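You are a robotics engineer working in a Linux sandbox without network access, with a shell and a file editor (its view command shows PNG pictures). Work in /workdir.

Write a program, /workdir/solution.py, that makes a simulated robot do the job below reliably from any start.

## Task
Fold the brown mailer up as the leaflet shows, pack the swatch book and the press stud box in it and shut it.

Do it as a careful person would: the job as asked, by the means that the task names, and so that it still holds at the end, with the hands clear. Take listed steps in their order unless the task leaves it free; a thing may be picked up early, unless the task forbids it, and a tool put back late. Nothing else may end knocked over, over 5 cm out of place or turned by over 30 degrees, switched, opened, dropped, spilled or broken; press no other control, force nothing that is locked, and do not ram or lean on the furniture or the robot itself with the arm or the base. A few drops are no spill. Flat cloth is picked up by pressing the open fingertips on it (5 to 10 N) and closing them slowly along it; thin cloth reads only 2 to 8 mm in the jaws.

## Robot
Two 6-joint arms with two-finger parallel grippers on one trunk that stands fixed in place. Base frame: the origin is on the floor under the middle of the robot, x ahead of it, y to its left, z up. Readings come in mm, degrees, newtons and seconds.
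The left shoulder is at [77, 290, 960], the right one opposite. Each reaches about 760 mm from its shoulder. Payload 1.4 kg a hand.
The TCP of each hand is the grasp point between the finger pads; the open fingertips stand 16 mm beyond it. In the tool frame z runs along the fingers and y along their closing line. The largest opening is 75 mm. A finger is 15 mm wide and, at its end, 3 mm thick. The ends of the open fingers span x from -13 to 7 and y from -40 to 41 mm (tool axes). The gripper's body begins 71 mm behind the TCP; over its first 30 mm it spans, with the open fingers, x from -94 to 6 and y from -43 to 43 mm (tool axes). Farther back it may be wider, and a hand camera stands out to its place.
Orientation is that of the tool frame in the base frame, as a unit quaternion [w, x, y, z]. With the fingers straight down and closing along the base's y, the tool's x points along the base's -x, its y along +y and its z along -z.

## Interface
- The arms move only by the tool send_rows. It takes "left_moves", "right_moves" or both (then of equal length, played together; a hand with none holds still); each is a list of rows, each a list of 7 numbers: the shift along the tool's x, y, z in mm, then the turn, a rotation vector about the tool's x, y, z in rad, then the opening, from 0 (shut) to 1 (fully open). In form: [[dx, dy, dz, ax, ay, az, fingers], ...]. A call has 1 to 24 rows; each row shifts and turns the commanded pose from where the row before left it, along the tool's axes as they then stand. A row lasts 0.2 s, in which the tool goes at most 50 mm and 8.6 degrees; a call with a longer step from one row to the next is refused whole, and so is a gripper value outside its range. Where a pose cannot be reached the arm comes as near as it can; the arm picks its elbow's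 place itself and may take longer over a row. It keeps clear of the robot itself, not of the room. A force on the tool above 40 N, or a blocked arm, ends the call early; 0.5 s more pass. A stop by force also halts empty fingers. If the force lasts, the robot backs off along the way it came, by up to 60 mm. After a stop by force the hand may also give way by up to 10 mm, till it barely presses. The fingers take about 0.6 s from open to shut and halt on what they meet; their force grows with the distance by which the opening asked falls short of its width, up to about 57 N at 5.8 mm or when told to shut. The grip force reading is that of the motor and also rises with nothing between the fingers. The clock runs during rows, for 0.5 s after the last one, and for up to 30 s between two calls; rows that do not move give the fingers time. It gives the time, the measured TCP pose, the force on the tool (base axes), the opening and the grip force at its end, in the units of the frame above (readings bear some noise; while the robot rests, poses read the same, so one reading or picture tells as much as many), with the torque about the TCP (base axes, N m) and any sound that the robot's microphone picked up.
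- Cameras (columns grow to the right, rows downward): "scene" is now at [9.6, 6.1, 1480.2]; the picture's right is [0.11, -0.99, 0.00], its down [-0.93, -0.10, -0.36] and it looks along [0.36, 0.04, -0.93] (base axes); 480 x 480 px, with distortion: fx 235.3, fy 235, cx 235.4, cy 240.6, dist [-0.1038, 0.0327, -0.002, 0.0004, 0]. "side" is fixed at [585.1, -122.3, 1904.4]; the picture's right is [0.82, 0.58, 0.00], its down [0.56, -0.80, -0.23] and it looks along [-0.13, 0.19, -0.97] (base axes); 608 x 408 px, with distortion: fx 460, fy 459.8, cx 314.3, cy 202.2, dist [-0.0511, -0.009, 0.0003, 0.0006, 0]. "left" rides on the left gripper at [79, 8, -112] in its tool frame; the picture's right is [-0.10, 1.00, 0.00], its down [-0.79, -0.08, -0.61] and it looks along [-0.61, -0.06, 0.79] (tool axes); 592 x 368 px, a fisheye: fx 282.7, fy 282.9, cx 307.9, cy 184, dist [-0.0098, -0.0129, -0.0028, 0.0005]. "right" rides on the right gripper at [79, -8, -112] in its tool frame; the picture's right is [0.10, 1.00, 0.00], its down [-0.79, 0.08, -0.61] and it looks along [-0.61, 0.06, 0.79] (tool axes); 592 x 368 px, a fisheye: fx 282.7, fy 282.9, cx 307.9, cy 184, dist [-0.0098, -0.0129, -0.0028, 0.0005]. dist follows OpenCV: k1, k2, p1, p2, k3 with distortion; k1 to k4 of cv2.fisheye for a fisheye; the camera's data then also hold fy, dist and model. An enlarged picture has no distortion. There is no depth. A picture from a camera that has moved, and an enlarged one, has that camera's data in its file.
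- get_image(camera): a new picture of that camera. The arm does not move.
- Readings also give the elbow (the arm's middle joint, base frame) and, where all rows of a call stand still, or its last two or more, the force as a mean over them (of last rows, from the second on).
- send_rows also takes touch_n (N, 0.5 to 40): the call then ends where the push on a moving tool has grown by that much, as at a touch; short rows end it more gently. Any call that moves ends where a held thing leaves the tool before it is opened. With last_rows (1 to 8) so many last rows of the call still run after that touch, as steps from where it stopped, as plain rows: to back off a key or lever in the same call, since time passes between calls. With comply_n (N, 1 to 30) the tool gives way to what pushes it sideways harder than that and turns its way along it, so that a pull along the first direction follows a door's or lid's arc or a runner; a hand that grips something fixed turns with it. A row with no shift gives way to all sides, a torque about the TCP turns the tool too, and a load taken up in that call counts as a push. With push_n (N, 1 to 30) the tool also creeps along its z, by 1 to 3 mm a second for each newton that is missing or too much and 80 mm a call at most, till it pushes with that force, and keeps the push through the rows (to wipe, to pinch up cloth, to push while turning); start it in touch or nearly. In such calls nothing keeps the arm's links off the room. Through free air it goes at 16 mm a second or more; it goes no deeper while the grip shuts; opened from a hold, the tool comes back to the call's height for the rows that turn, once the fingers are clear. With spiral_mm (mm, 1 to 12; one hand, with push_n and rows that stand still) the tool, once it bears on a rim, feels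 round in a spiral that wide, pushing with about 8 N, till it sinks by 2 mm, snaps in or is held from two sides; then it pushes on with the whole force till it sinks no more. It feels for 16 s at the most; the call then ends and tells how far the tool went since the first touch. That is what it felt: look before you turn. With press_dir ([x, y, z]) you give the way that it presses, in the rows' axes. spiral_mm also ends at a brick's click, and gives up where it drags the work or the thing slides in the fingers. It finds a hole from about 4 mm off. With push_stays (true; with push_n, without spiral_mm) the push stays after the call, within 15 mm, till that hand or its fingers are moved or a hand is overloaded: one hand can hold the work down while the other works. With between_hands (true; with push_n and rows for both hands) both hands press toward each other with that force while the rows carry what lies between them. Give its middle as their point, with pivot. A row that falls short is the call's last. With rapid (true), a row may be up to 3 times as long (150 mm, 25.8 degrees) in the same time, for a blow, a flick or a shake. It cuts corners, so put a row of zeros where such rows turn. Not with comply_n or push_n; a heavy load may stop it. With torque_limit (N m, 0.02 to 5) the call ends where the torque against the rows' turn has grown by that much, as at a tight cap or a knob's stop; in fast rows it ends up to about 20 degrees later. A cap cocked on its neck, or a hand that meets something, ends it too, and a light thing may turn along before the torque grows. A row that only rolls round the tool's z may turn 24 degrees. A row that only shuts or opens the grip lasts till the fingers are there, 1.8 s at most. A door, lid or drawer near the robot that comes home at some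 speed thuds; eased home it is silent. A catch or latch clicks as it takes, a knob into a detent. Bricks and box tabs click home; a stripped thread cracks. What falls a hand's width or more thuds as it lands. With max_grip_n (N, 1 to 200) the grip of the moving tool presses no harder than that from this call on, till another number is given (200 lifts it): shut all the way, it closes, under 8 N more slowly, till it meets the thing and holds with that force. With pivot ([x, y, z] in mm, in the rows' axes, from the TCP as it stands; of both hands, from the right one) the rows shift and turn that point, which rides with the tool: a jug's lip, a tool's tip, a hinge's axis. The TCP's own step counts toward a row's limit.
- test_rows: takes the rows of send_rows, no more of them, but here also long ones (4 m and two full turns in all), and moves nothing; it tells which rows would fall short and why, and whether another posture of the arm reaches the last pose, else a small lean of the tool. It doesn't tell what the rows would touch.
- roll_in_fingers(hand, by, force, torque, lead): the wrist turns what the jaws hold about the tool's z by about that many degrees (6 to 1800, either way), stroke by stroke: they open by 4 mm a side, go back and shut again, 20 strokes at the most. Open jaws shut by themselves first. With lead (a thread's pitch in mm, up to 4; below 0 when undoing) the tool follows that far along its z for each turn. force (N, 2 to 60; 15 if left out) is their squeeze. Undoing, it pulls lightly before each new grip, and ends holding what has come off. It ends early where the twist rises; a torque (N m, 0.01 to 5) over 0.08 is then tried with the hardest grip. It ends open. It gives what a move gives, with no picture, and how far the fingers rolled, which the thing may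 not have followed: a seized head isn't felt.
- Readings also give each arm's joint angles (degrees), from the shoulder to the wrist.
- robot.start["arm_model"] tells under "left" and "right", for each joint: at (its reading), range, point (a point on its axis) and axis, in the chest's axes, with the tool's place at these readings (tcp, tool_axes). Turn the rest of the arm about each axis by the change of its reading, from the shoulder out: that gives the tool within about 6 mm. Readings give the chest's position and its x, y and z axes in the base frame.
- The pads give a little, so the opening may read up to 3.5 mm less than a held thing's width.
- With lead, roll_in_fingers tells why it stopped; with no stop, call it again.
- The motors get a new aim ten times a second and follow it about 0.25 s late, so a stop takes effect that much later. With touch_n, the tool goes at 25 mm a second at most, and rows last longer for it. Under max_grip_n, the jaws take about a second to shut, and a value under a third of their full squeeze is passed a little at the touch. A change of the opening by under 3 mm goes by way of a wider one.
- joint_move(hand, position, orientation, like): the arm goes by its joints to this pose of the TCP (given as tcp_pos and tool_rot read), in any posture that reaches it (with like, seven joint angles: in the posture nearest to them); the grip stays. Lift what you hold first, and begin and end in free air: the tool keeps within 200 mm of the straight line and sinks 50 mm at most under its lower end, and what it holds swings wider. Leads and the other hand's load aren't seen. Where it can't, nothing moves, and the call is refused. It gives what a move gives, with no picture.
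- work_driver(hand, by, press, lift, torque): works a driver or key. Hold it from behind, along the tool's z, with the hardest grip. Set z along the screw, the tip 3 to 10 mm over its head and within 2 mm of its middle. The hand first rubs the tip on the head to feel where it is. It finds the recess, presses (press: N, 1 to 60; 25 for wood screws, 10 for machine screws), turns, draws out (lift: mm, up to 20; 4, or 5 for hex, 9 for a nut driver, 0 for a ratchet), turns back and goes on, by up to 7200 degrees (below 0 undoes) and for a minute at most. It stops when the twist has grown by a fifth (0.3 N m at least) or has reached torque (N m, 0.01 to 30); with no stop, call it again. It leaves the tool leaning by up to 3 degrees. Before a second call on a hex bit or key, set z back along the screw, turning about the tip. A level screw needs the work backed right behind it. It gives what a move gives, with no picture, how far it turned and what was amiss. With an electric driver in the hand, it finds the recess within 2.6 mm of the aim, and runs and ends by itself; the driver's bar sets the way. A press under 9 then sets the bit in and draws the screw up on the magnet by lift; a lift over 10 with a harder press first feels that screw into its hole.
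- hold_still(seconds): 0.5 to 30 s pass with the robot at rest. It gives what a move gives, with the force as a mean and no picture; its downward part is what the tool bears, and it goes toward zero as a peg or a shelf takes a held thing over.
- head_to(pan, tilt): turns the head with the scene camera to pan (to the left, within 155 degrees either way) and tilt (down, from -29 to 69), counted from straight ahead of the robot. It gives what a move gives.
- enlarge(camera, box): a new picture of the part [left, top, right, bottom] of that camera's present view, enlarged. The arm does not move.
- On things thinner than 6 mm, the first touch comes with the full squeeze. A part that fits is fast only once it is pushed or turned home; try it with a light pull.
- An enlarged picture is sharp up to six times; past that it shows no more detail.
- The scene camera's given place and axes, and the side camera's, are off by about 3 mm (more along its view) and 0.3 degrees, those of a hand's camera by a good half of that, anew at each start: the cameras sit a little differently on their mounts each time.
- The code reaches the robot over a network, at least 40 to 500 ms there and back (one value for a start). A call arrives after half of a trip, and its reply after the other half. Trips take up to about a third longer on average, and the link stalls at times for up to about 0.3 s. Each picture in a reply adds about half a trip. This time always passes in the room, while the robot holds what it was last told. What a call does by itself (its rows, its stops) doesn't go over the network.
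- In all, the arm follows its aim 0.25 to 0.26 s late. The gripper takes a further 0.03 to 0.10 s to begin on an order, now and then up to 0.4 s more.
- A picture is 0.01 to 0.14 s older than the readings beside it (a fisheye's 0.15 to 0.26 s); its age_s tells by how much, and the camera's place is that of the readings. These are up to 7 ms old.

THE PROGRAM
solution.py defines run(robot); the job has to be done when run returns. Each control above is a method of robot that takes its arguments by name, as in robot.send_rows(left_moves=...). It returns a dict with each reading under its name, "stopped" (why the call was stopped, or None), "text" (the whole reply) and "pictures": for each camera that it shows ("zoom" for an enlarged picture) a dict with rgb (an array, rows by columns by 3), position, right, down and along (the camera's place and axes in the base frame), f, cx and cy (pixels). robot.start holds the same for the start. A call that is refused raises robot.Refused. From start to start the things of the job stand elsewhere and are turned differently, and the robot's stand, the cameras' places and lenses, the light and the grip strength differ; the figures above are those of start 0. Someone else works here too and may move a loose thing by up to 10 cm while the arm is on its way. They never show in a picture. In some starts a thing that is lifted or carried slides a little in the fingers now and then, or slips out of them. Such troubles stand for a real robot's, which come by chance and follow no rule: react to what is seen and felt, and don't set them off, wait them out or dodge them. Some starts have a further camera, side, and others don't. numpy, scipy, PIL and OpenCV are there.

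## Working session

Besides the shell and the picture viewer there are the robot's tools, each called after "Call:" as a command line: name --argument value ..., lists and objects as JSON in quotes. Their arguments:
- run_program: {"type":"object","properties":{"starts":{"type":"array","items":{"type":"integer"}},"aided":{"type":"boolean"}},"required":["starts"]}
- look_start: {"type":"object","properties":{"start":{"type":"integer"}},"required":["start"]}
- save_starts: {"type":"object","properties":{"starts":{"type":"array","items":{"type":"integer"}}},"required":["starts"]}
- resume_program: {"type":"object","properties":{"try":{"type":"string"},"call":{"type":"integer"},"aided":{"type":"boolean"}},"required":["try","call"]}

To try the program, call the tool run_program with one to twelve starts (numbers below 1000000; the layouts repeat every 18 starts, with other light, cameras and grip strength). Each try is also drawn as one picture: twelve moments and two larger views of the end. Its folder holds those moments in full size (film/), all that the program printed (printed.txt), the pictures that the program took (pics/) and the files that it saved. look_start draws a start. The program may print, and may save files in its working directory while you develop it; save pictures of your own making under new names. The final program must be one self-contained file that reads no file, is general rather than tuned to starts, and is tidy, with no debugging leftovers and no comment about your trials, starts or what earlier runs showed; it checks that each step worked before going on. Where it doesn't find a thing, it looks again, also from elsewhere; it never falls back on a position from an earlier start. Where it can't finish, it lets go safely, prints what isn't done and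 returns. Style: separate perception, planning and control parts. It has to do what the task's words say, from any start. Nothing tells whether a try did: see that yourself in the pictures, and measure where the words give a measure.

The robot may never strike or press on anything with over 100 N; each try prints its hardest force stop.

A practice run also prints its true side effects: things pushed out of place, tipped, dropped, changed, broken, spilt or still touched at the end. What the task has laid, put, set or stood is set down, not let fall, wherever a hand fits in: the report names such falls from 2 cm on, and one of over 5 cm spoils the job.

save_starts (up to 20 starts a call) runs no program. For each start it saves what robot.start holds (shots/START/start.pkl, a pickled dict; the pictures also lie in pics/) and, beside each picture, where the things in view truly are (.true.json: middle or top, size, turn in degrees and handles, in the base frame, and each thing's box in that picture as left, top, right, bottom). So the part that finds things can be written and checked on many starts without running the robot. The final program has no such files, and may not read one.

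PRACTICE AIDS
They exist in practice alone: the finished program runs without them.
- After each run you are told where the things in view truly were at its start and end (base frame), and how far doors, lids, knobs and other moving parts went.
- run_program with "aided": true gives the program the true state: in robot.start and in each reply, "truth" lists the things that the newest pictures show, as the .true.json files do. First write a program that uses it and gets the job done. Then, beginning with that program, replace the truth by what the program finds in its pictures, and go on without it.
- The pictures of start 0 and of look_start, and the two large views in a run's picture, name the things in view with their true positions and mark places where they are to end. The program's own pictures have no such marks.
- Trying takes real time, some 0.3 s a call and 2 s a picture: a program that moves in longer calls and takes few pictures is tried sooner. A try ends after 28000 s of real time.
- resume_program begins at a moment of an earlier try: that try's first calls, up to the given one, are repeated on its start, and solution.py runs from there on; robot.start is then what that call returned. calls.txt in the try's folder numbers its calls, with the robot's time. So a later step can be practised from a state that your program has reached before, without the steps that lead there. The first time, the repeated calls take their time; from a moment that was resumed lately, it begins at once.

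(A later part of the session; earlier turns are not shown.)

```bash
cd /workdir && cat prog/g_folds.py
```

```text
# ---- strokes ----------------------------------------------------------------
# Each function below yields the strokes of one hand for one piece of the job.
# They are written for the left hand, in the mailer's frame; the right hand
# plays their mirror image.  Card springs back, so every fold is overbent.

END = {"front": -1, "back": 1}
BESIDE = aim((0, 230, 120), tool_axes(0, 10, 0))


def swing(goal):
    return SimpleNamespace(kind="swing", aims=[goal])


def line(*aims, **pace):
    return SimpleNamespace(kind="line", aims=aims, pace=pace)


def wait(seconds):
    return SimpleNamespace(kind="wait", aims=[], seconds=seconds)


def feel(width):
    """Goes on only if the jaws hold something at least this wide."""
    return SimpleNamespace(kind="feel", aims=[], width=width)


def jaws(opening, force=200):
    return SimpleNamespace(kind="jaws", aims=[], opening=opening, force=force)


def lift(height):
    """Eases the hand's force and raises it from wherever it is."""
    return SimpleNamespace(kind="lift", aims=[], height=height)


def hold_down(x, y, force, R, opening=0):
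    yield swing(aim((x, y, 75), R, opening=opening))
    yield line(aim((x, y, 14), R))
    yield line(aim((x, y, 7), R), aim((x, y, 7), R, (0, 0, -force)), speed=4)


def hold_for(wall):
    """Holds the floor down from a side that leaves the other hand room at this wall's ear."""
    if wall == "front":
        yield from hold_down(25, 25, 15, tool_axes(-25, 50, -115))
    else:
        yield from hold_down(10, 15, 17, rx(-25) @ tool_axes(0, 15, 0))


def brace_for_front():
    yield line(aim((25, 25, 7), tool_axes(-25, 50, -115), (-2.5, 0, -13)))


def hold_side_wall():
    """Holds the blank by its flat side wall, out of the lid's way."""
    yield lift(100)
    yield from hold_down(0, 176, 18, tool_axes(90, 33, -90), 72)


def hold_inside():
    R = rx(-18) @ tool_axes(0, 25, 0)
    yield swing(aim((-10, 150, 115), rx(-25) @ tool_axes(30, 20, 0), opening=0))
    yield swing(aim((0, 15, 105), R))
    yield from hold_down(0, 8, 17, R)


def leave_inside():
    yield lift(105)
    yield swing(aim((-10, 170, 115), rx(-25) @ tool_axes(30, 20, 0)))


def lift_ear(wall):
    """Pushes on the cut edge of a flat ear and takes it up by friction, till it stays a little raised."""
    R, flank = tool_axes(0, -6, -90), (0, -3, 16)
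    edge, follow = (vec(-84, 155.2, 0), 0.6) if wall == "front" else (vec(77, 155.2, 0), 0.3)
    yield swing(aim(edge + (0, 11, 70), R, opening=0, at=flank))
    yield line(aim(edge + (0, 8, 8), R, at=flank))
    yield line(aim(edge + 6 * EY, R, (0, 0, -1), at=flank), aim(edge, R, (0, -1.5, -1.5), at=flank),
               aim(edge, R, (0, -3, -1.5), at=flank), speed=4, rest=2)
    arc = [aim(crease("left front ear", angle)(edge), rx(angle * follow) @ R,
               rx(angle) @ vec(0, -3, ramp(angle, {0: 0, 8: 1, 16: 1, 24: 0.7})), at=flank) for angle in range(4, 37, 4)]
    yield line(*arc, speed=6, rest=1)
    yield line(Aim(arc[-1].pose), Aim(arc[-1].pose.shifted((0, 20, 30))))


def raise_by_ear(wall):
    """Pinches the raised ear, lifts the wall by it till the wall stays off the table, and flattens the ear."""
    end, R, low_finger, flank = END[wall], tool_axes(0, 52, -90), (0, 18, 16), (0, 3, 16)
    top = 32 if wall == "front" else 43
    grip = tool_at(crease("left front ear", 38)((104 * end, 124, CARD / 2)), R)

    def raised(angle, force=0.0):
        turn = crease(wall, angle)
        return Aim(turn @ grip, turn.R @ EZ * force)

    yield swing(aim((92 * end, 185, 50), R, opening=30, at=low_finger))
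    yield line(aim((92 * end, 170, 10), R, at=low_finger))
    yield line(aim((92 * end, 165, 1), R, at=low_finger), aim((92 * end, 144, 1), R, at=low_finger), speed=6)
    yield line(Aim(grip), speed=6)
    yield line(Aim(grip, opening=0), rest=4)
    yield feel(1)
    yield line(*[raised(angle, 2.5 + 0.7 * end) for angle in range(4, top + 1, 4)], turn=6, rest=3)
    eased = raised(0.45 * top)
    yield line(raised(0.7 * top), eased)
    yield line(Aim(eased.pose, opening=20), rest=2)
    yield line(Aim(backed_off(eased.pose, 55)))
    yield line(aim((82 * end, 146, 45), R, opening=0, at=flank))
    yield line(aim((82 * end, 146, 3), R, (0, 0, -1.5), at=flank), speed=8, rest=8)
    yield line(aim((88 * end, 175, 55), R))


def bend_front():
    """Gets a fingertip under the raised front wall and pushes it over."""
    def behind(angle, height, lean, force=NO_FORCE):
        turn = crease("front", angle)
        return aim(turn((-59 - height, 45, -2)), tool_axes(-90, lean, 0), turn.R @ force)

    def pushing(angle):
        force = vec(ramp(angle, {10: 2.5, 50: 0, 115: 0, 140: 2}), 0,
                    ramp(angle, {10: 0, 40: 2.5, 80: 3.5, 95: 4.5, 130: 5, 140: 8}))
        return behind(angle, ramp(angle, {10: 56, 50: 52, 120: 52, 140: 48}),
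                      ramp(angle, {10: 22, 50: 30, 90: 30, 140: 10}), force)

    yield line(aim((-115, 170, 80), tool_axes(-35, 20, -70), opening=0), aim((-135, 70, 60), tool_axes(-90, 8, 0)),
               speed=25, turn=7)
    yield line(aim((-132, 45, 2), tool_axes(-90, 15, 0)), aim((-117, 45, 2), tool_axes(-90, 22, 0), (2, 0, 0)))
    yield line(*map(pushing, [*range(10, 81, 10), *range(90, 141, 5)]), speed=10)
    yield wait(15)
    yield line(*[behind(angle, 50, 20) for angle in range(130, 65, -15)],
               aim((-85, 70, 110), tool_axes(-70, 20, 0)), speed=15)
    yield swing(aim((60, 190, 90), tool_axes(0, 20, -90)))


def bend_back():
    """Slides the fingers under the far end of the raised lid and swings lid and back wall over."""
    def under(angle, y, force=0.0):
        skew, turn = ramp(angle, {30: 35, 100: 8}), crease("back", angle)
        return aim(turn((ramp(angle, {20: 264, 60: 249}), y, -6)),
                   tool_axes(skew, ramp(angle, {10: 62, 35: 78}), skew - 90), turn.R @ EZ * force, 0)

    yield swing(under(28, 170))
    yield line(under(5, 120), speed=20)
    yield line(under(3, 110), under(3, 75), under(12, 60))
    yield line(*[under(angle, ramp(angle, {30: 58, 70: 42}), ramp(angle, {15: 0, 40: 1.1}))
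                 for angle in range(25, 146, 10)], speed=22)
    yield wait(20)
    yield line(*[under(angle, 50) for angle in range(140, 69, -10)], under(68, 170), speed=30)


def sweep_ear(wall, wall_angle):
    """Pushes the ear of an upright wall round to the inside."""
    end, ear = END[wall], f"left {wall} ear"
    R = ry(-18 * (wall == "back")) @ tool_axes(85, 35, -95)

    def behind(angle, force=0.0):
        panel = folded(ear, {wall: wall_angle + ramp(angle, {-10: 0, 10: 6, 90: 0, 140: -3}), ear: angle})
        return aim(panel((83 * end, 141, -ramp(angle, {0: 3, 90: 6}))), R, panel.R @ EZ * force)

    yield swing(aim((92 * end, 185, 70), R, opening=0))
    yield line(aim((92 * end, 175, 22), R), aim((92 * end, 141, 22), R), speed=15)
    yield line(*[behind(angle, ramp(angle, {0: 0, 10: 1})) for angle in range(0, 146, 12)], speed=9, rest=8)
    yield line(*map(behind, (125, 105, 85, 65)), aim((45 * end, 175, 35), R), speed=15)


def raise_side_wall():
    """Lifts the flat side wall's edge with one finger, steps the other under it, and bends the wall up."""
    first, second, both, edge = (6, -31.5, 16), (6, 31.5, 16), (6, 0, 16), 234.5

    def axes(yaw, roll, lean):
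        return rz(-yaw) @ ry(-roll) @ tool_axes(90, lean, -90)

    def under(angle, force=0.0, inward=0.0):
        turn = crease("left outer", angle)
        point = (0, ramp(angle, {10: 225.3, 40: 221.3, 65: 211.3}), ramp(angle, {10: -6, 50: 0}))
        return aim(turn(point), axes(0, 0, 40), turn.R @ vec(0, -inward, force), at=both)

    R = axes(12, -2, -4)
    yield swing(aim((31.5, edge + 12, 60), R, opening=60, at=first))
    yield line(aim((31.5, edge + 9, 8), R, at=first))
    yield line(aim((31.5, edge + 8, 0), R, (0, 0, -1), at=first), aim((31.5, edge, 0), R, (0, -1.5, -1.5), at=first),
               aim((31.5, edge, 0), R, (0, -3, -1.5), at=first), speed=4, rest=2)
    yield line(aim((31.5, edge, 13), axes(12, 11, -4), (0, -3, 0.3), at=first),
               aim((31.5, edge, 13), axes(0, 11, -4), (0, -3, 0.3), at=first),
               aim((-31.5, edge, 1), axes(-6, 11, -4), (0, -3, 0.3), at=second),
               aim((-31.5, edge - 6, 10), axes(-6, 0, 30), (0, -3, 0.5), at=second),
               aim((0, edge - 8, 10), axes(0, 0, 30), (0, -1, 0.5), at=both), speed=3, turn=4)
    yield line(*[under(angle, 0.8, ramp(angle, {20: 1.2, 45: 0})) for angle in range(10, 71, 10)], speed=10, rest=3)
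    yield line(*map(under, (55, 40, 25)), aim((0, 245, 50), axes(0, 0, 30), at=both), speed=15)


def on_ears(walls, along, ear_angle, force=0.0, above=0.0, tilt=0.0):
    """The open fingers lying on the top edges of both ears; pressing there pulls front and back wall upright."""
    front, back = (folded(f"left {wall} ear", {wall: angle, f"left {wall} ear": ear_angle})(
        (END[wall] * ramp(along, {29: 116.5, 55.2: 102}), 100 + along, CARD / 2)) for wall, angle in zip(END, walls))
    R = ry(tilt - atan2(back[2] - front[2], back[0] - front[0])) @ tool_axes(90, 46, -90)
    return aim((front + back) / 2 + above * EZ, R, (0, -0.1 * force, -force), back[0] - front[0] - 11, (-26, 0, -4))


def ear_reach(walls):
    """How far along the ears they are close enough together for the open fingers."""
    return next((along for along in range(38, 52) if on_ears(walls, along, 74).opening < FULL_OPENING), 52)


def press_ears(walls):
    along = ear_reach(walls)
    yield swing(on_ears(walls, along, 74, above=45))
    yield line(on_ears(walls, along, 74, above=5))
    yield line(on_ears(walls, along, 74, 4), speed=3, rest=1)
    yield line(*[on_ears(walls + (90 - walls) * u, along, 74 + 8 * u, 4 + 7 * u) for u in np.linspace(0, 1, 8)[1:]], rest=3)


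ASTRIDE = tool_axes(0, 33, 0)


def roll_over():
    """Takes the side wall between the open fingers, stands it up and rolls its inner part down over the ears."""
    def pushing(outer, top, inner, reach, gap, roll=15.0, force=NO_FORCE):
        point = folded("left inner", {"left outer": outer, "left top": top, "left inner": inner})((-3, 171 + reach, -gap))
        opening = 56 if top < 89 else min(56, (105.5 - point[1]) / cos(roll))
        return aim(point, rx(-roll) @ ASTRIDE, force, opening, (0, -opening / 2, 14))

    yield swing(pushing(30, 0, 0, 105, 1.5))
    yield line(pushing(10, 0, 0, 80, 1.5))
    yield line(pushing(12, 0, 0, 62, 5))
    yield line(*[pushing(a, 3, 0, ramp(a, {30: 50, 70: 42}), ramp(a, {30: 15, 70: 4}), ramp(a, {50: 30, 90: 18}),
                         rx(a) @ EZ * ramp(a, {35: 0, 70: 0.8})) for a in range(30, 91, 10)],
               *[pushing(90, a, 0, ramp(a, {0: 44, 90: 38}), 3, force=rx(90 + a) @ EZ * 2.2) for a in range(15, 91, 15)],
               speed=10, rest=4)
    yield line(*[pushing(90, 90, a, ramp(a, {40: 36, 70: 42}), 0, ramp(a, {30: 15, 80: 0}), -3 * EZ)
                 for a in range(10, 71, 10)], speed=5, rest=4)
    yield line(pushing(90, 90, 80, 44, 0, 0, -3 * EZ), pushing(90, 90, 88, 46, 0, 0, -5 * EZ),
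               aim((-3, 100, 15), ASTRIDE, (0, 0, -8), 7), speed=2, rest=5)


def seat_wall(force):
    """Presses on the rolled wall's top with the jaws loosely round it, so that its tabs go into the slots."""
    R = tool_axes(0, 52, 0)
    yield swing(aim((10, 100, 100), R, opening=36))
    yield line(aim((28, 100, 30), R))
    yield line(aim((28, 100, 26), R, opening=18), speed=5)
    yield line(aim((28, 100, 24), R, opening=8.8), rest=2)
    for push in (3, 8, force):
        yield line(aim((28, 100, 15), R, (0, 0, -push)), speed=4, rest=2)
    yield line(aim((28, 100, 20), R), aim((28, 100, 20), R, opening=36), rest=3)
    yield line(aim((10, 100, 100), R))
    yield swing(BESIDE)


def clamp_wall():
    yield swing(aim((-20, 100, 110), ASTRIDE, opening=36))
    yield line(aim((-3, 100, 30), ASTRIDE))
    yield line(aim((-3, 100, 18), ASTRIDE, opening=14), aim((-3, 100, 15), ASTRIDE, (0, 0, -9), 7), speed=5, rest=2)


def leave_wall():
    yield line(aim((-3, 100, 20), ASTRIDE), aim((-3, 100, 20), ASTRIDE, opening=38), rest=3)
    yield line(aim((-20, 100, 110), ASTRIDE))
    yield swing(BESIDE)


def lay_in(item, level):
    """Carries a held item in and sets it down at this height, the wrist leaning away from the upright lid."""
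    R, spot, held = ry(-14) @ tool_axes(-90), vec(2 + level / 6, 0, level + 6), item.size[1] - 8
    outside, over = aim((-20, 235, 100), R), aim((-8, 0, 100), R)
    yield swing(outside)
    yield feel(held)
    yield line(over, speed=25)
    yield feel(held)
    yield line(aim(spot + 14 * EZ, R))
    yield line(aim(spot, R), aim(spot, R, (0, 0, -2)), speed=4, rest=1)
    yield jaws(item.size[1] + 12)
    yield line(aim(spot, R), aim(spot + 25 * EZ, R), speed=6)
    yield line(over, outside, speed=25)


def hold_rim():
    """Holds the mailer down with both fingers lying across a side wall."""
    R, spot, at = tool_axes(90, 42, -90), vec(-22, 99, 64), (-22, 0, 0)
    yield swing(aim(spot + (0, 20, 45), R, opening=34, at=at))
    yield line(aim(spot + 6 * EZ, R, at=at))
    yield line(aim(spot, R, (0, 0, -13), at=at), speed=4)


def leave_rim():
    yield lift(15)
    yield line(aim((-30, 170, 110), tool_axes(90, 42, -90)), speed=25)


def fold_wing(angles):
    R = tool_axes(88, 52, -92)

    def behind(angle, force=0.0):
        lid = angles["lid"] + ramp(angle, {-10: 0, 10: 9, 45: 8, 90: 0, 140: -4, 156: -6})
        panel = folded("left wing", angles | {"lid": lid, "left wing": angle})
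        return aim(panel((171, 135.6, -ramp(angle, {0: 3, 90: 5}))), R, panel.R @ EZ * force, 0)

    yield swing(Aim(behind(-20).pose.shifted((0, 45, 15)), opening=0))
    yield line(behind(-20), speed=15)
    yield line(*[behind(angle, ramp(angle, {0: 0, 10: 2.2, 125: 2.2, 156: 3.5})) for angle in range(0, 157, 12)],
               speed=9, rest=3)
    yield wait(10)
    yield line(*map(behind, (140, 125, 105, 85, 65)), aim((20, 180, 130), R), speed=15)


def fold_tuck(angles):
    """Pinches the tuck flap from the side and bends it square only: its spring is what keeps the lid shut."""
    grip = tool_at((256.3, 62, CARD / 2), ry(90) @ tool_axes(90, 45, -90))

    def holding(angle, back=0.0, force=0.0, opening=None):
        state = angles | {"lid": angles["lid"] - 0.05 * angle, "tuck": angle}
        return Aim(folded("tuck", state) @ backed_off(grip, back), folded("lid", state).R @ EZ * -force, opening)

    yield swing(aim((20, 180, 230), tool_axes(90, 45, -90), opening=30))
    yield swing(holding(angles["tuck"], 60))
    yield line(holding(angles["tuck"]))
    yield jaws(0, 20)
    yield feel(1)
    yield line(*[holding(angle, force=1.2) for angle in np.linspace(angles["tuck"], 88, 13)[1:]], turn=8.2, rest=3)
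    yield line(*map(holding, np.linspace(88, 44, 7)), turn=8.2)
    yield jaws(22)
    yield line(holding(44, 60), speed=20)
    yield swing(aim((0, 200, 230), tool_axes(70, 20, -90), opening=0))


def back_up():
    """Presses a fingertip on the table against the back wall, so that the mailer cannot slide away."""
    R, at, foot = tool_axes(-8, 55, -98), (7.5, 3, 16), vec(60, 15, 0)
    yield swing(aim((70, 190, 90), tool_axes(0, 48, -85), opening=0))
    yield line(aim((88, 135, 55), tool_axes(0, 55, -90), at=at), aim(foot + (14, 10, 20), R, at=at), speed=22, turn=7)
    yield line(aim(foot + (8, 0, 5), R, at=at), aim(foot + 4 * EZ, R, at=at), aim(foot, R, (0, 0, -12), at=at), speed=6)


def leave_back():
    yield lift(30)
    yield line(aim((100, 190, 70), tool_axes(0, 48, -85)), speed=25)


STRADDLE = 44.0
TUCK_ENTRY = ((129, 103), (136, 113), (143, 113), (149, 113), (153, 113), (157, 111), (161, 107))


def lid_axes(lean):
    return ry(-lean) @ tool_axes(-90, 42, -90)


def astride_tuck(angles, slope, tuck, gap=0.0):
    """One finger on the tuck flap and one on the lid; `slope` is the lid's angle from flat, 180 when shut."""
    state = angles | {"lid": slope - angles["back"], "tuck": tuck}
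    flap, lid, lever = folded("tuck", state), folded("lid", state), 42
    on_flap = ramp(tuck, {angles["tuck"]: 12, 88: 190}) / lever
    hinge = ramp(slope, {min(angles["back"] + angles["lid"], 105): 0, 110: 220})
    on_lid = max(0, (hinge - on_flap * (lever + 114 * cos(tuck))) / 110)
    force = NO_FORCE if gap else flap.R @ EZ * on_flap + lid.R @ EZ * on_lid
    return aim(flap((234.3 + lever, -20, -gap)), lid_axes(np.clip(slope - 112, 10, 34)), force, STRADDLE,
               (7, -STRADDLE / 2, 16))


def take_lid(angles):
    slope, tuck = angles["back"] + angles["lid"], angles["tuck"]
    near = astride_tuck(angles, slope, tuck, 14).pose
    yield swing(Aim(near.shifted((0, 170, 20)), opening=STRADDLE))
    yield line(Aim(near.shifted((0, 15, 12))), speed=25)
    yield line(astride_tuck(angles, slope, tuck, 6))
    yield line(*[astride_tuck(angles, max(a, slope), max(b, tuck)) for a, b in (
        (0, 0), (95, 50), (100, 60), (105, 70), (111, 81), (117, 91), (123, 99))], speed=8, rest=2)


def press_lid(angles, offset):
    """With the flap's end inside the front wall, the finger on the flap opens away and the other shuts the lid."""
    def on_lid(slope, lean, opening, force, share=0.0):
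        point = folded("lid", angles | {"lid": slope - angles["back"]})((192, -20, 0)) + offset * share
        return aim(point, lid_axes(lean), force, opening, (7, opening / 2 + 1, 16))

    yield line(*[on_lid(163 + 7 * u, 32 - 16 * u, STRADDLE + (FULL_OPENING - STRADDLE) * u,
                        (ramp(u, {0: 2.5, 0.5: -0.7}), 0, -5 - 1.5 * u), 1 - u) for u in np.linspace(0, 1, 9)[1:]],
               speed=9, rest=1)
    yield line(on_lid(175, 5, FULL_OPENING, -6 * EZ), on_lid(183, -5, FULL_OPENING, -7 * EZ), speed=5)
    yield wait(10)
    yield lift(70)
```

```bash
cd /workdir && cat prog/i_job.py
```

```text
UPRIGHT_WALLS = {"front": (55, 95), "back": (55, 95)}
BACK_UNDER_LOAD = 91.0    # the back wall settles here as soon as the lid is pushed forward


class Job:
    """The steps of the job.  Each looks first, does only what is still to do, and checks the outcome."""

    def __init__(self, robot):
        self.rig = Rig(robot)
        self.watcher = Watcher(self.rig)
        self.left, self.right = self.rig.arms
        self.goal = None

    @property
    def mailer(self):
        return self.watcher.mailer

    @property
    def room(self):
        return self.watcher.room

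    def steps(self):
        return [("measure the mailer and the arms", self.measure),
                ("slide the mailer to where both hands reach it", self.lay_out),
                ("fold the front wall up", self.fold_front),
                ("fold the back wall up", self.fold_back),
                ("fold the ears in", self.fold_ears),
                ("lock the left side wall", self.lock_left_wall),
                ("lock the right side wall", self.lock_right_wall),
                ("pack the swatch book", lambda: self.pack(BOOK, CARD)),
                ("pack the press stud box", lambda: self.pack(STUD_BOX, CARD + BOOK.size[2])),
                ("fold the lid's wings and tuck flap", self.fold_lid_flaps),
                ("shut the lid", self.shut_lid)]

    def do(self, arm, *pieces):
        for strokes in pieces:
            self.rig.perform(arm, self.mailer.pose, strokes)

    def park(self, *arms):
        self.rig.swing({arm: aim((205, 440 * arm.side, 965), tool_axes(0), opening=0) for arm in arms or self.rig.arms})

    def free_hands(self):
        """Takes both hands out of the work, the higher one first."""
        for arm in sorted(self.rig.arms, key=lambda arm: -arm.tip[2]):
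            self.rig.let_go(arm)
            if self.mailer:
                aside = shortfall(arm.side * self.mailer.pose.inv()(arm.tip)[1], 200)
                self.rig.move({arm: [Aim(arm.aim.pose.shifted(arm.side * aside * EY))]}, speed=20)
            self.park(arm)

    def require(self, least):
        for name, angle in least.items():
            if self.mailer[name] < angle:
                raise Failure(f"the {name} panel stands at {self.mailer[name]:.0f} degrees")

    # ---- getting ready ------------------------------------------------------

    def measure(self):
        self.park()
        for arm in self.rig.arms:
            self.rig.rebase(arm)
        self.watcher.survey()
        self.goal = working_pose(self.room)
        blank = self.mailer.pose
        for arm in self.rig.arms:
            self.calibrate(arm)
        if np.linalg.norm(self.watcher.look().pose.minus(blank)) > 4:
            raise Failure("the mailer moved while the arms were measured against it")

    def calibrate(self, arm):
        shots = []
        between = self.goal.shifted(0.3 * (self.mailer.pose.p - self.goal.p))
        for pose in calibration_poses(arm.errors, self.room, between):
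            self.rig.swing({arm: Aim(pose, opening=0)}, rest=2)
            shots.append((arm.read_joints(), arm.way[0], self.rig.picture(arm.hand)))
        errors, agreeing = fit_arm_errors(arm.hand, shots, self.mailer.pose)
        if agreeing < 5:
            raise Failure(f"the {arm.hand} hand's pictures of the mailer do not agree")
        arm.errors, arm.aim.pose = errors, errors.tool(arm.goal_joints)
        self.park(arm)

    def lay_out(self):
        self.watcher.look()
        for item in (BOOK, STUD_BOX):
            self.clear_away(item)
        for _ in range(8):
            error = self.mailer.pose.minus(self.goal)
            if np.all(np.abs(error[[0, 1, 5]]) < (7, 12, 2.5)):
                return self.park()
            path = slide_path(self.room, self.mailer.pose, self.goal)
            self.drag([pose for pose in path if abs(wrap(pose.heading - path[0].heading)) < 56])
        raise Failure("the mailer does not follow the fingers")

    def drag(self, path):
        """Presses two fingertips on the flat blank and draws it along a path."""
        points, arms = drag_points(path[0], path[-1]), self.rig.arms
        middle = path[len(path) // 2].heading

        def on_blank(arm, pose, above=0.0):
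            R = rz(pose.heading - middle) @ tool_axes(0, 10, -90 * arm.side)
            return tool_at(pose(points[arm.hand]) + above * EZ, R)

        def drawing(arm):
            poses = [on_blank(arm, pose) for pose in path]
            forces = 4 * unit(np.diff([pose(TIP) for pose in poses], axis=0)) - 8 * EZ
            return [Aim(pose, force) for pose, force in zip(poses, [forces[0], *forces])]

        self.rig.swing({arm: Aim(on_blank(arm, path[0], 45), opening=0) for arm in arms})
        self.rig.move({arm: [Aim(on_blank(arm, path[0], 5))] for arm in arms})
        self.rig.move({arm: [Aim(on_blank(arm, path[0]), push * EZ) for push in (0, -8)] for arm in arms}, speed=4)
        self.rig.move({arm: drawing(arm) for arm in arms}, speed=6, turn=3, rest=2)
        self.rig.move({arm: [Aim(arm.aim.pose, -6 * EZ), Aim(arm.aim.pose), Aim(on_blank(arm, path[-1], 50))]
                       for arm in arms})
        self.watcher.mailer = self.mailer.changed(pose=path[-1])
        self.watcher.look()

    # ---- handling the items -------------------------------------------------

    def find(self, item):
        """The item's pose on the table, and the arm nearer to it."""
        pose = self.watcher.locate(item)
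        if not pose:
            self.rig.swing({arm: aim((260, 300 * arm.side, 1080), tool_axes(0, 30, 0)) for arm in self.rig.arms})
            pose = self.watcher.locate(item)
            self.park()
        if not pose:
            raise Failure(f"the {item.name} was not found")
        return pose, min(self.rig.arms, key=lambda arm: np.linalg.norm(pose.p - arm_base(arm.hand)))

    def pick(self, arm, item, pose, grip):
        """Looks at the item once more from just above it, grips it and lifts it."""
        self.rig.swing({arm: Aim(backed_off(pose @ grip, 105), opening=FULL_OPENING)}, rest=2)
        seen = self.watcher.locate_by_hand(arm, item, pose.p)
        if not seen or np.linalg.norm(seen.p - pose.p) > 30 or abs(wrap(seen.heading - pose.heading, 180)) > 10:
            raise Failure(f"the {item.name} is not where it was")
        goal = on_table(*seen.p[:2], pose.heading + wrap(seen.heading - pose.heading, 180)) @ grip
        self.rig.move({arm: [Aim(backed_off(goal, 30))]}, speed=18)
        self.rig.move({arm: [Aim(goal)]}, speed=7, rest=1)
        if arm.tip[2] > goal(TIP)[2] + 8:
            raise Failure(f"the fingers did not get round the {item.name}")
        self.rig.perform(arm, goal, [jaws(0, 30), feel(item.size[1] - 8), lift(45), feel(item.size[1] - 8)])

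    def carry(self, arm, item, pose, grip, goal):
        self.pick(arm, item, pose, grip)
        place = goal @ grip
        self.rig.swing({arm: Aim(place.shifted(45 * EZ))})
        self.rig.perform(arm, place, [feel(item.size[1] - 8)])
        self.rig.move({arm: [Aim(place.shifted(8 * EZ)), Aim(place, -1.5 * EZ)]}, speed=7, rest=1)
        self.rig.grip(arm, FULL_OPENING)
        self.rig.move({arm: [Aim(place), Aim(backed_off(place, 100))]})
        self.park(arm)

    def clear_away(self, item):
        """Moves an item that is in the way or cannot be taken upright; the other arm takes over if room is short."""
        needed = needed_areas(self.room, self.mailer.pose, self.goal)
        pose, arm = self.find(item)
        if FreeTable(self.room, needed).gap(pose(item.foot)) > 8 and best_grip(arm.errors, self.room, pose)[1] > 0:
            return
        other = BOOK if item is STUD_BOX else STUD_BOX
        taken = [place(other.foot[:4]) for place in [self.watcher.locate(other)] if place]
        for taker in (self.left if arm is self.right else self.right, None):
            grip = best_grip(arm.errors, self.room, pose, ANY_LEAN)[0]
            places = FreeTable(self.room, needed + taken).places(item, arm.hand, pose.p)
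            goal = parking_pose(self.room, places, arm.errors, grip, arm.errors)
            if goal:
                return self.carry(arm, item, pose, grip, goal)
            if taker:
                beside_blank = FreeTable(self.room, [self.mailer.pose(flat(OUTLINE))] + taken)
                goal = parking_pose(self.room, beside_blank.places(item, arm.hand, arm_base(taker.hand)),
                                    arm.errors, grip, taker.errors, ANY_LEAN)
            if not goal:
                raise Failure(f"there is no free place for the {item.name}")
            self.carry(arm, item, pose, grip, goal)
            pose, arm = goal, taker

    def pack(self, item, level):
        self.park()
        self.watcher.look()
        if self.watcher.holds(item):
            return
        pose, arm = self.find(item)
        if best_grip(arm.errors, self.room, pose)[1] < -8:
            self.clear_away(item)
            pose, arm = self.find(item)
        self.pick(arm, item, pose, best_grip(arm.errors, self.room, pose, others=self.mailer.solids())[0])
        self.rig.lift(arm, 50)
        self.do(arm, lay_in(item, level))
        self.park(arm)
        if not self.watcher.holds(item):
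            raise Failure(f"the {item.name} is not in the mailer")

    # ---- the walls ----------------------------------------------------------

    def loosen(self, wall):
        """Gets a flat wall to stand off the table, so that a finger fits under it."""
        if self.mailer[wall] < 7:
            self.do(self.right, lift_ear(wall), raise_by_ear(wall))
            self.watcher.expect({wall: 13, f"right {wall} ear": 4})

    def fold_front(self):
        self.watcher.look({"front": (0, 95)})
        self.do(self.left, hold_for("front"))
        self.loosen("front")
        self.do(self.left, brace_for_front())
        self.do(self.right, bend_front())
        self.do(self.left, [lift(70)])
        self.watcher.expect({"front": 80})
        self.watcher.look({"front": (0, 95)})
        self.require({"front": 68})

    def fold_back(self):
        self.do(self.left, hold_for("back"))
        self.watcher.look({"back": (0, 95)})
        self.loosen("back")
        self.do(self.left, hold_side_wall())
        self.watcher.look({"back": (0, 70)})
        self.require({"back": 6})
        self.do(self.right, bend_back())
        self.watcher.expect({"back": 77})
        self.watcher.look({"back": (0, 95)})
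        self.require({"back": 68})
        self.do(self.left, [lift(70)])

    def fold_ears(self):
        for worker, holder in ((self.right, self.left), (self.left, self.right)):
            ears = {wall: f"{worker.hand} {wall} ear" for wall in ("back", "front")}
            ranges = UPRIGHT_WALLS | dict.fromkeys(ears.values(), (-10, 100))
            self.do(holder, hold_inside())
            self.watcher.look(ranges)
            for wall, ear in ears.items():
                if self.mailer[ear] < 62:
                    self.do(worker, sweep_ear(wall, self.mailer[wall]))
                    self.watcher.expect({ear: 80})
            self.watcher.look(ranges)
            self.require(dict.fromkeys(ears.values(), 62))
            if worker is self.left:
                self.raise_side(worker)
            self.do(holder, leave_inside())

    def raise_side(self, arm):
        outer = f"{arm.hand} outer"
        for _ in range(3):
            if self.mailer[outer] < 15:
                self.do(arm, raise_side_wall())
                self.watcher.expect({outer: 28})
                self.watcher.look({outer: (0, 50)})
        self.require({outer: 15})

    def square_walls(self):
        """Presses on the right ears till front and back wall stand upright, and keeps pressing."""
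        for _ in range(2):
            start = vec(*map(self.watcher.look(UPRIGHT_WALLS).angles.get, END))
            frame, asked = self.mailer.pose, vec(90, 90)
            self.do(self.right, press_ears(start))
            for _ in range(4):
                self.watcher.expect(dict.fromkeys(END, 88))
                walls = vec(*map(self.watcher.look(dict.fromkeys(END, (65, 98))).angles.get, END))
                if walls.min() > 85.5:
                    return
                if walls.min() < 76:
                    break
                asked = asked + 0.8 * np.clip(90 - walls, -3, 8)
                pressing = on_ears(asked, ear_reach(start), 82, 11, tilt=0.8 * (asked[0] - asked[1]))
                self.rig.perform(self.right, frame, [line(pressing, speed=1.5, turn=3, rest=3)])
            self.do(self.right, [lift(60)])
        raise Failure("the front and back walls do not stay upright")

    def roll_and_lock(self, arm):
        """Rolls a side wall over the ears and presses it home till both tabs have clicked."""
        self.rig.clicks = 0
        self.do(arm, roll_over(), leave_wall())
        self.watcher.expect({f"{arm.hand} {part}": 90 for part in ("outer", "top", "inner", "front ear", "back ear")})
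        for force in (13, 17):
            if self.rig.clicks < 2:
                self.watcher.look({f"{arm.hand} outer": (20, 95)})
                self.require({f"{arm.hand} outer": 80})
                self.do(arm, seat_wall(force))
        if self.rig.clicks < 2:
            raise Failure(f"the tabs of the {arm.hand} wall did not click")

    def lock_left_wall(self):
        self.square_walls()
        self.roll_and_lock(self.left)
        self.do(self.right, [lift(60), swing(aim((0, 230, 120), tool_axes(80, 10, -90)))])

    def lock_right_wall(self):
        self.watcher.look(UPRIGHT_WALLS)
        self.do(self.left, clamp_wall())
        self.raise_side(self.right)
        self.roll_and_lock(self.right)
        self.do(self.left, leave_wall())

    # ---- the lid ------------------------------------------------------------

    def look_at_lid(self, ranges=None):
        """The mailer's angles as they will be once the lid is pushed on."""
        for measured in (False, True):
            slope = self.mailer["back"] + self.mailer["lid"]
            self.watcher.expect({"back": BACK_UNDER_LOAD, "lid": slope - BACK_UNDER_LOAD})
            if not measured:
                self.watcher.look({"lid": (-20, 25)} | (ranges or {}))
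        return self.mailer.angles

    def fold_lid_flaps(self):
        self.watcher.look()
        for worker, holder in ((self.left, self.right), (self.right, self.left)):
            wing = f"{worker.hand} wing"
            self.do(holder, hold_rim())
            for _ in range(3):
                if self.look_at_lid({wing: (-10, 105)})[wing] > 82:
                    break
                self.do(worker, fold_wing(self.mailer.angles))
                self.watcher.expect({wing: 90})
            else:
                raise Failure(f"the {wing} springs back too far")
            if worker is self.right:
                self.do(worker, fold_tuck(self.mailer.angles))
                self.watcher.expect({"tuck": 44})
            self.do(holder, leave_rim())
        self.look_at_lid({"tuck": (-10, 80)})
        self.require({"tuck": 28})

    def shut_lid(self):
        self.look_at_lid({"lid": (-20, 95), "tuck": (10, 100)})
        if self.mailer["lid"] > 20:
            raise Failure("the lid hangs half open")
        self.do(self.right, back_up())
        angles = self.look_at_lid({"tuck": (20, 80)})
        self.do(self.left, take_lid(angles))
        offset = np.zeros(3)
        for slope, tuck in TUCK_ENTRY:
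            offset = self.steer(self.left, astride_tuck(angles, slope, tuck), offset)
        self.do(self.left, press_lid(angles, offset))
        self.do(self.right, leave_back())
        self.park()
        self.watcher.expect({"lid": 89, "tuck": 88})
        self.look_at_lid({"lid": (20, 95), "left wing": (0, 100), "right wing": (0, 100)})
        self.require({"lid": 82, "left wing": 60, "right wing": 60})

    def steer(self, arm, goal, offset):
        """Brings the fingertips onto an aim against the card's spring; returns the offset that this took."""
        for _ in range(3):
            self.do(arm, [line(Aim(goal.pose.shifted(offset), goal.force), speed=5, rest=1)])
            error = (self.mailer.pose.inv()(arm.tip) - goal.pose(TIP)) * (1, 0, 1)
            offset = np.clip(offset - 0.8 * error, -35, 35)
            if np.linalg.norm(error) < 3:
                break
        return offset

    def attempt(self, step, tries=4):
        """Runs a step, and after a failure frees the hands and runs it again; returns the last failure."""
        for _ in range(tries):
            try:
                return step()
            except Failure as failure:
                trouble = failure
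            try:
                self.free_hands()
            except Failure as failure:
                trouble = failure
        return trouble


def run(robot):
    job = Job(robot)
    steps = job.steps()
    for done, (_, step) in enumerate(steps):
        trouble = job.attempt(step)
        if trouble:
            print(f"Stopped because {trouble}. Not done: {'; '.join(name for name, _ in steps[done:])}.")
            return
    print("The mailer is folded, packed and shut.")
```

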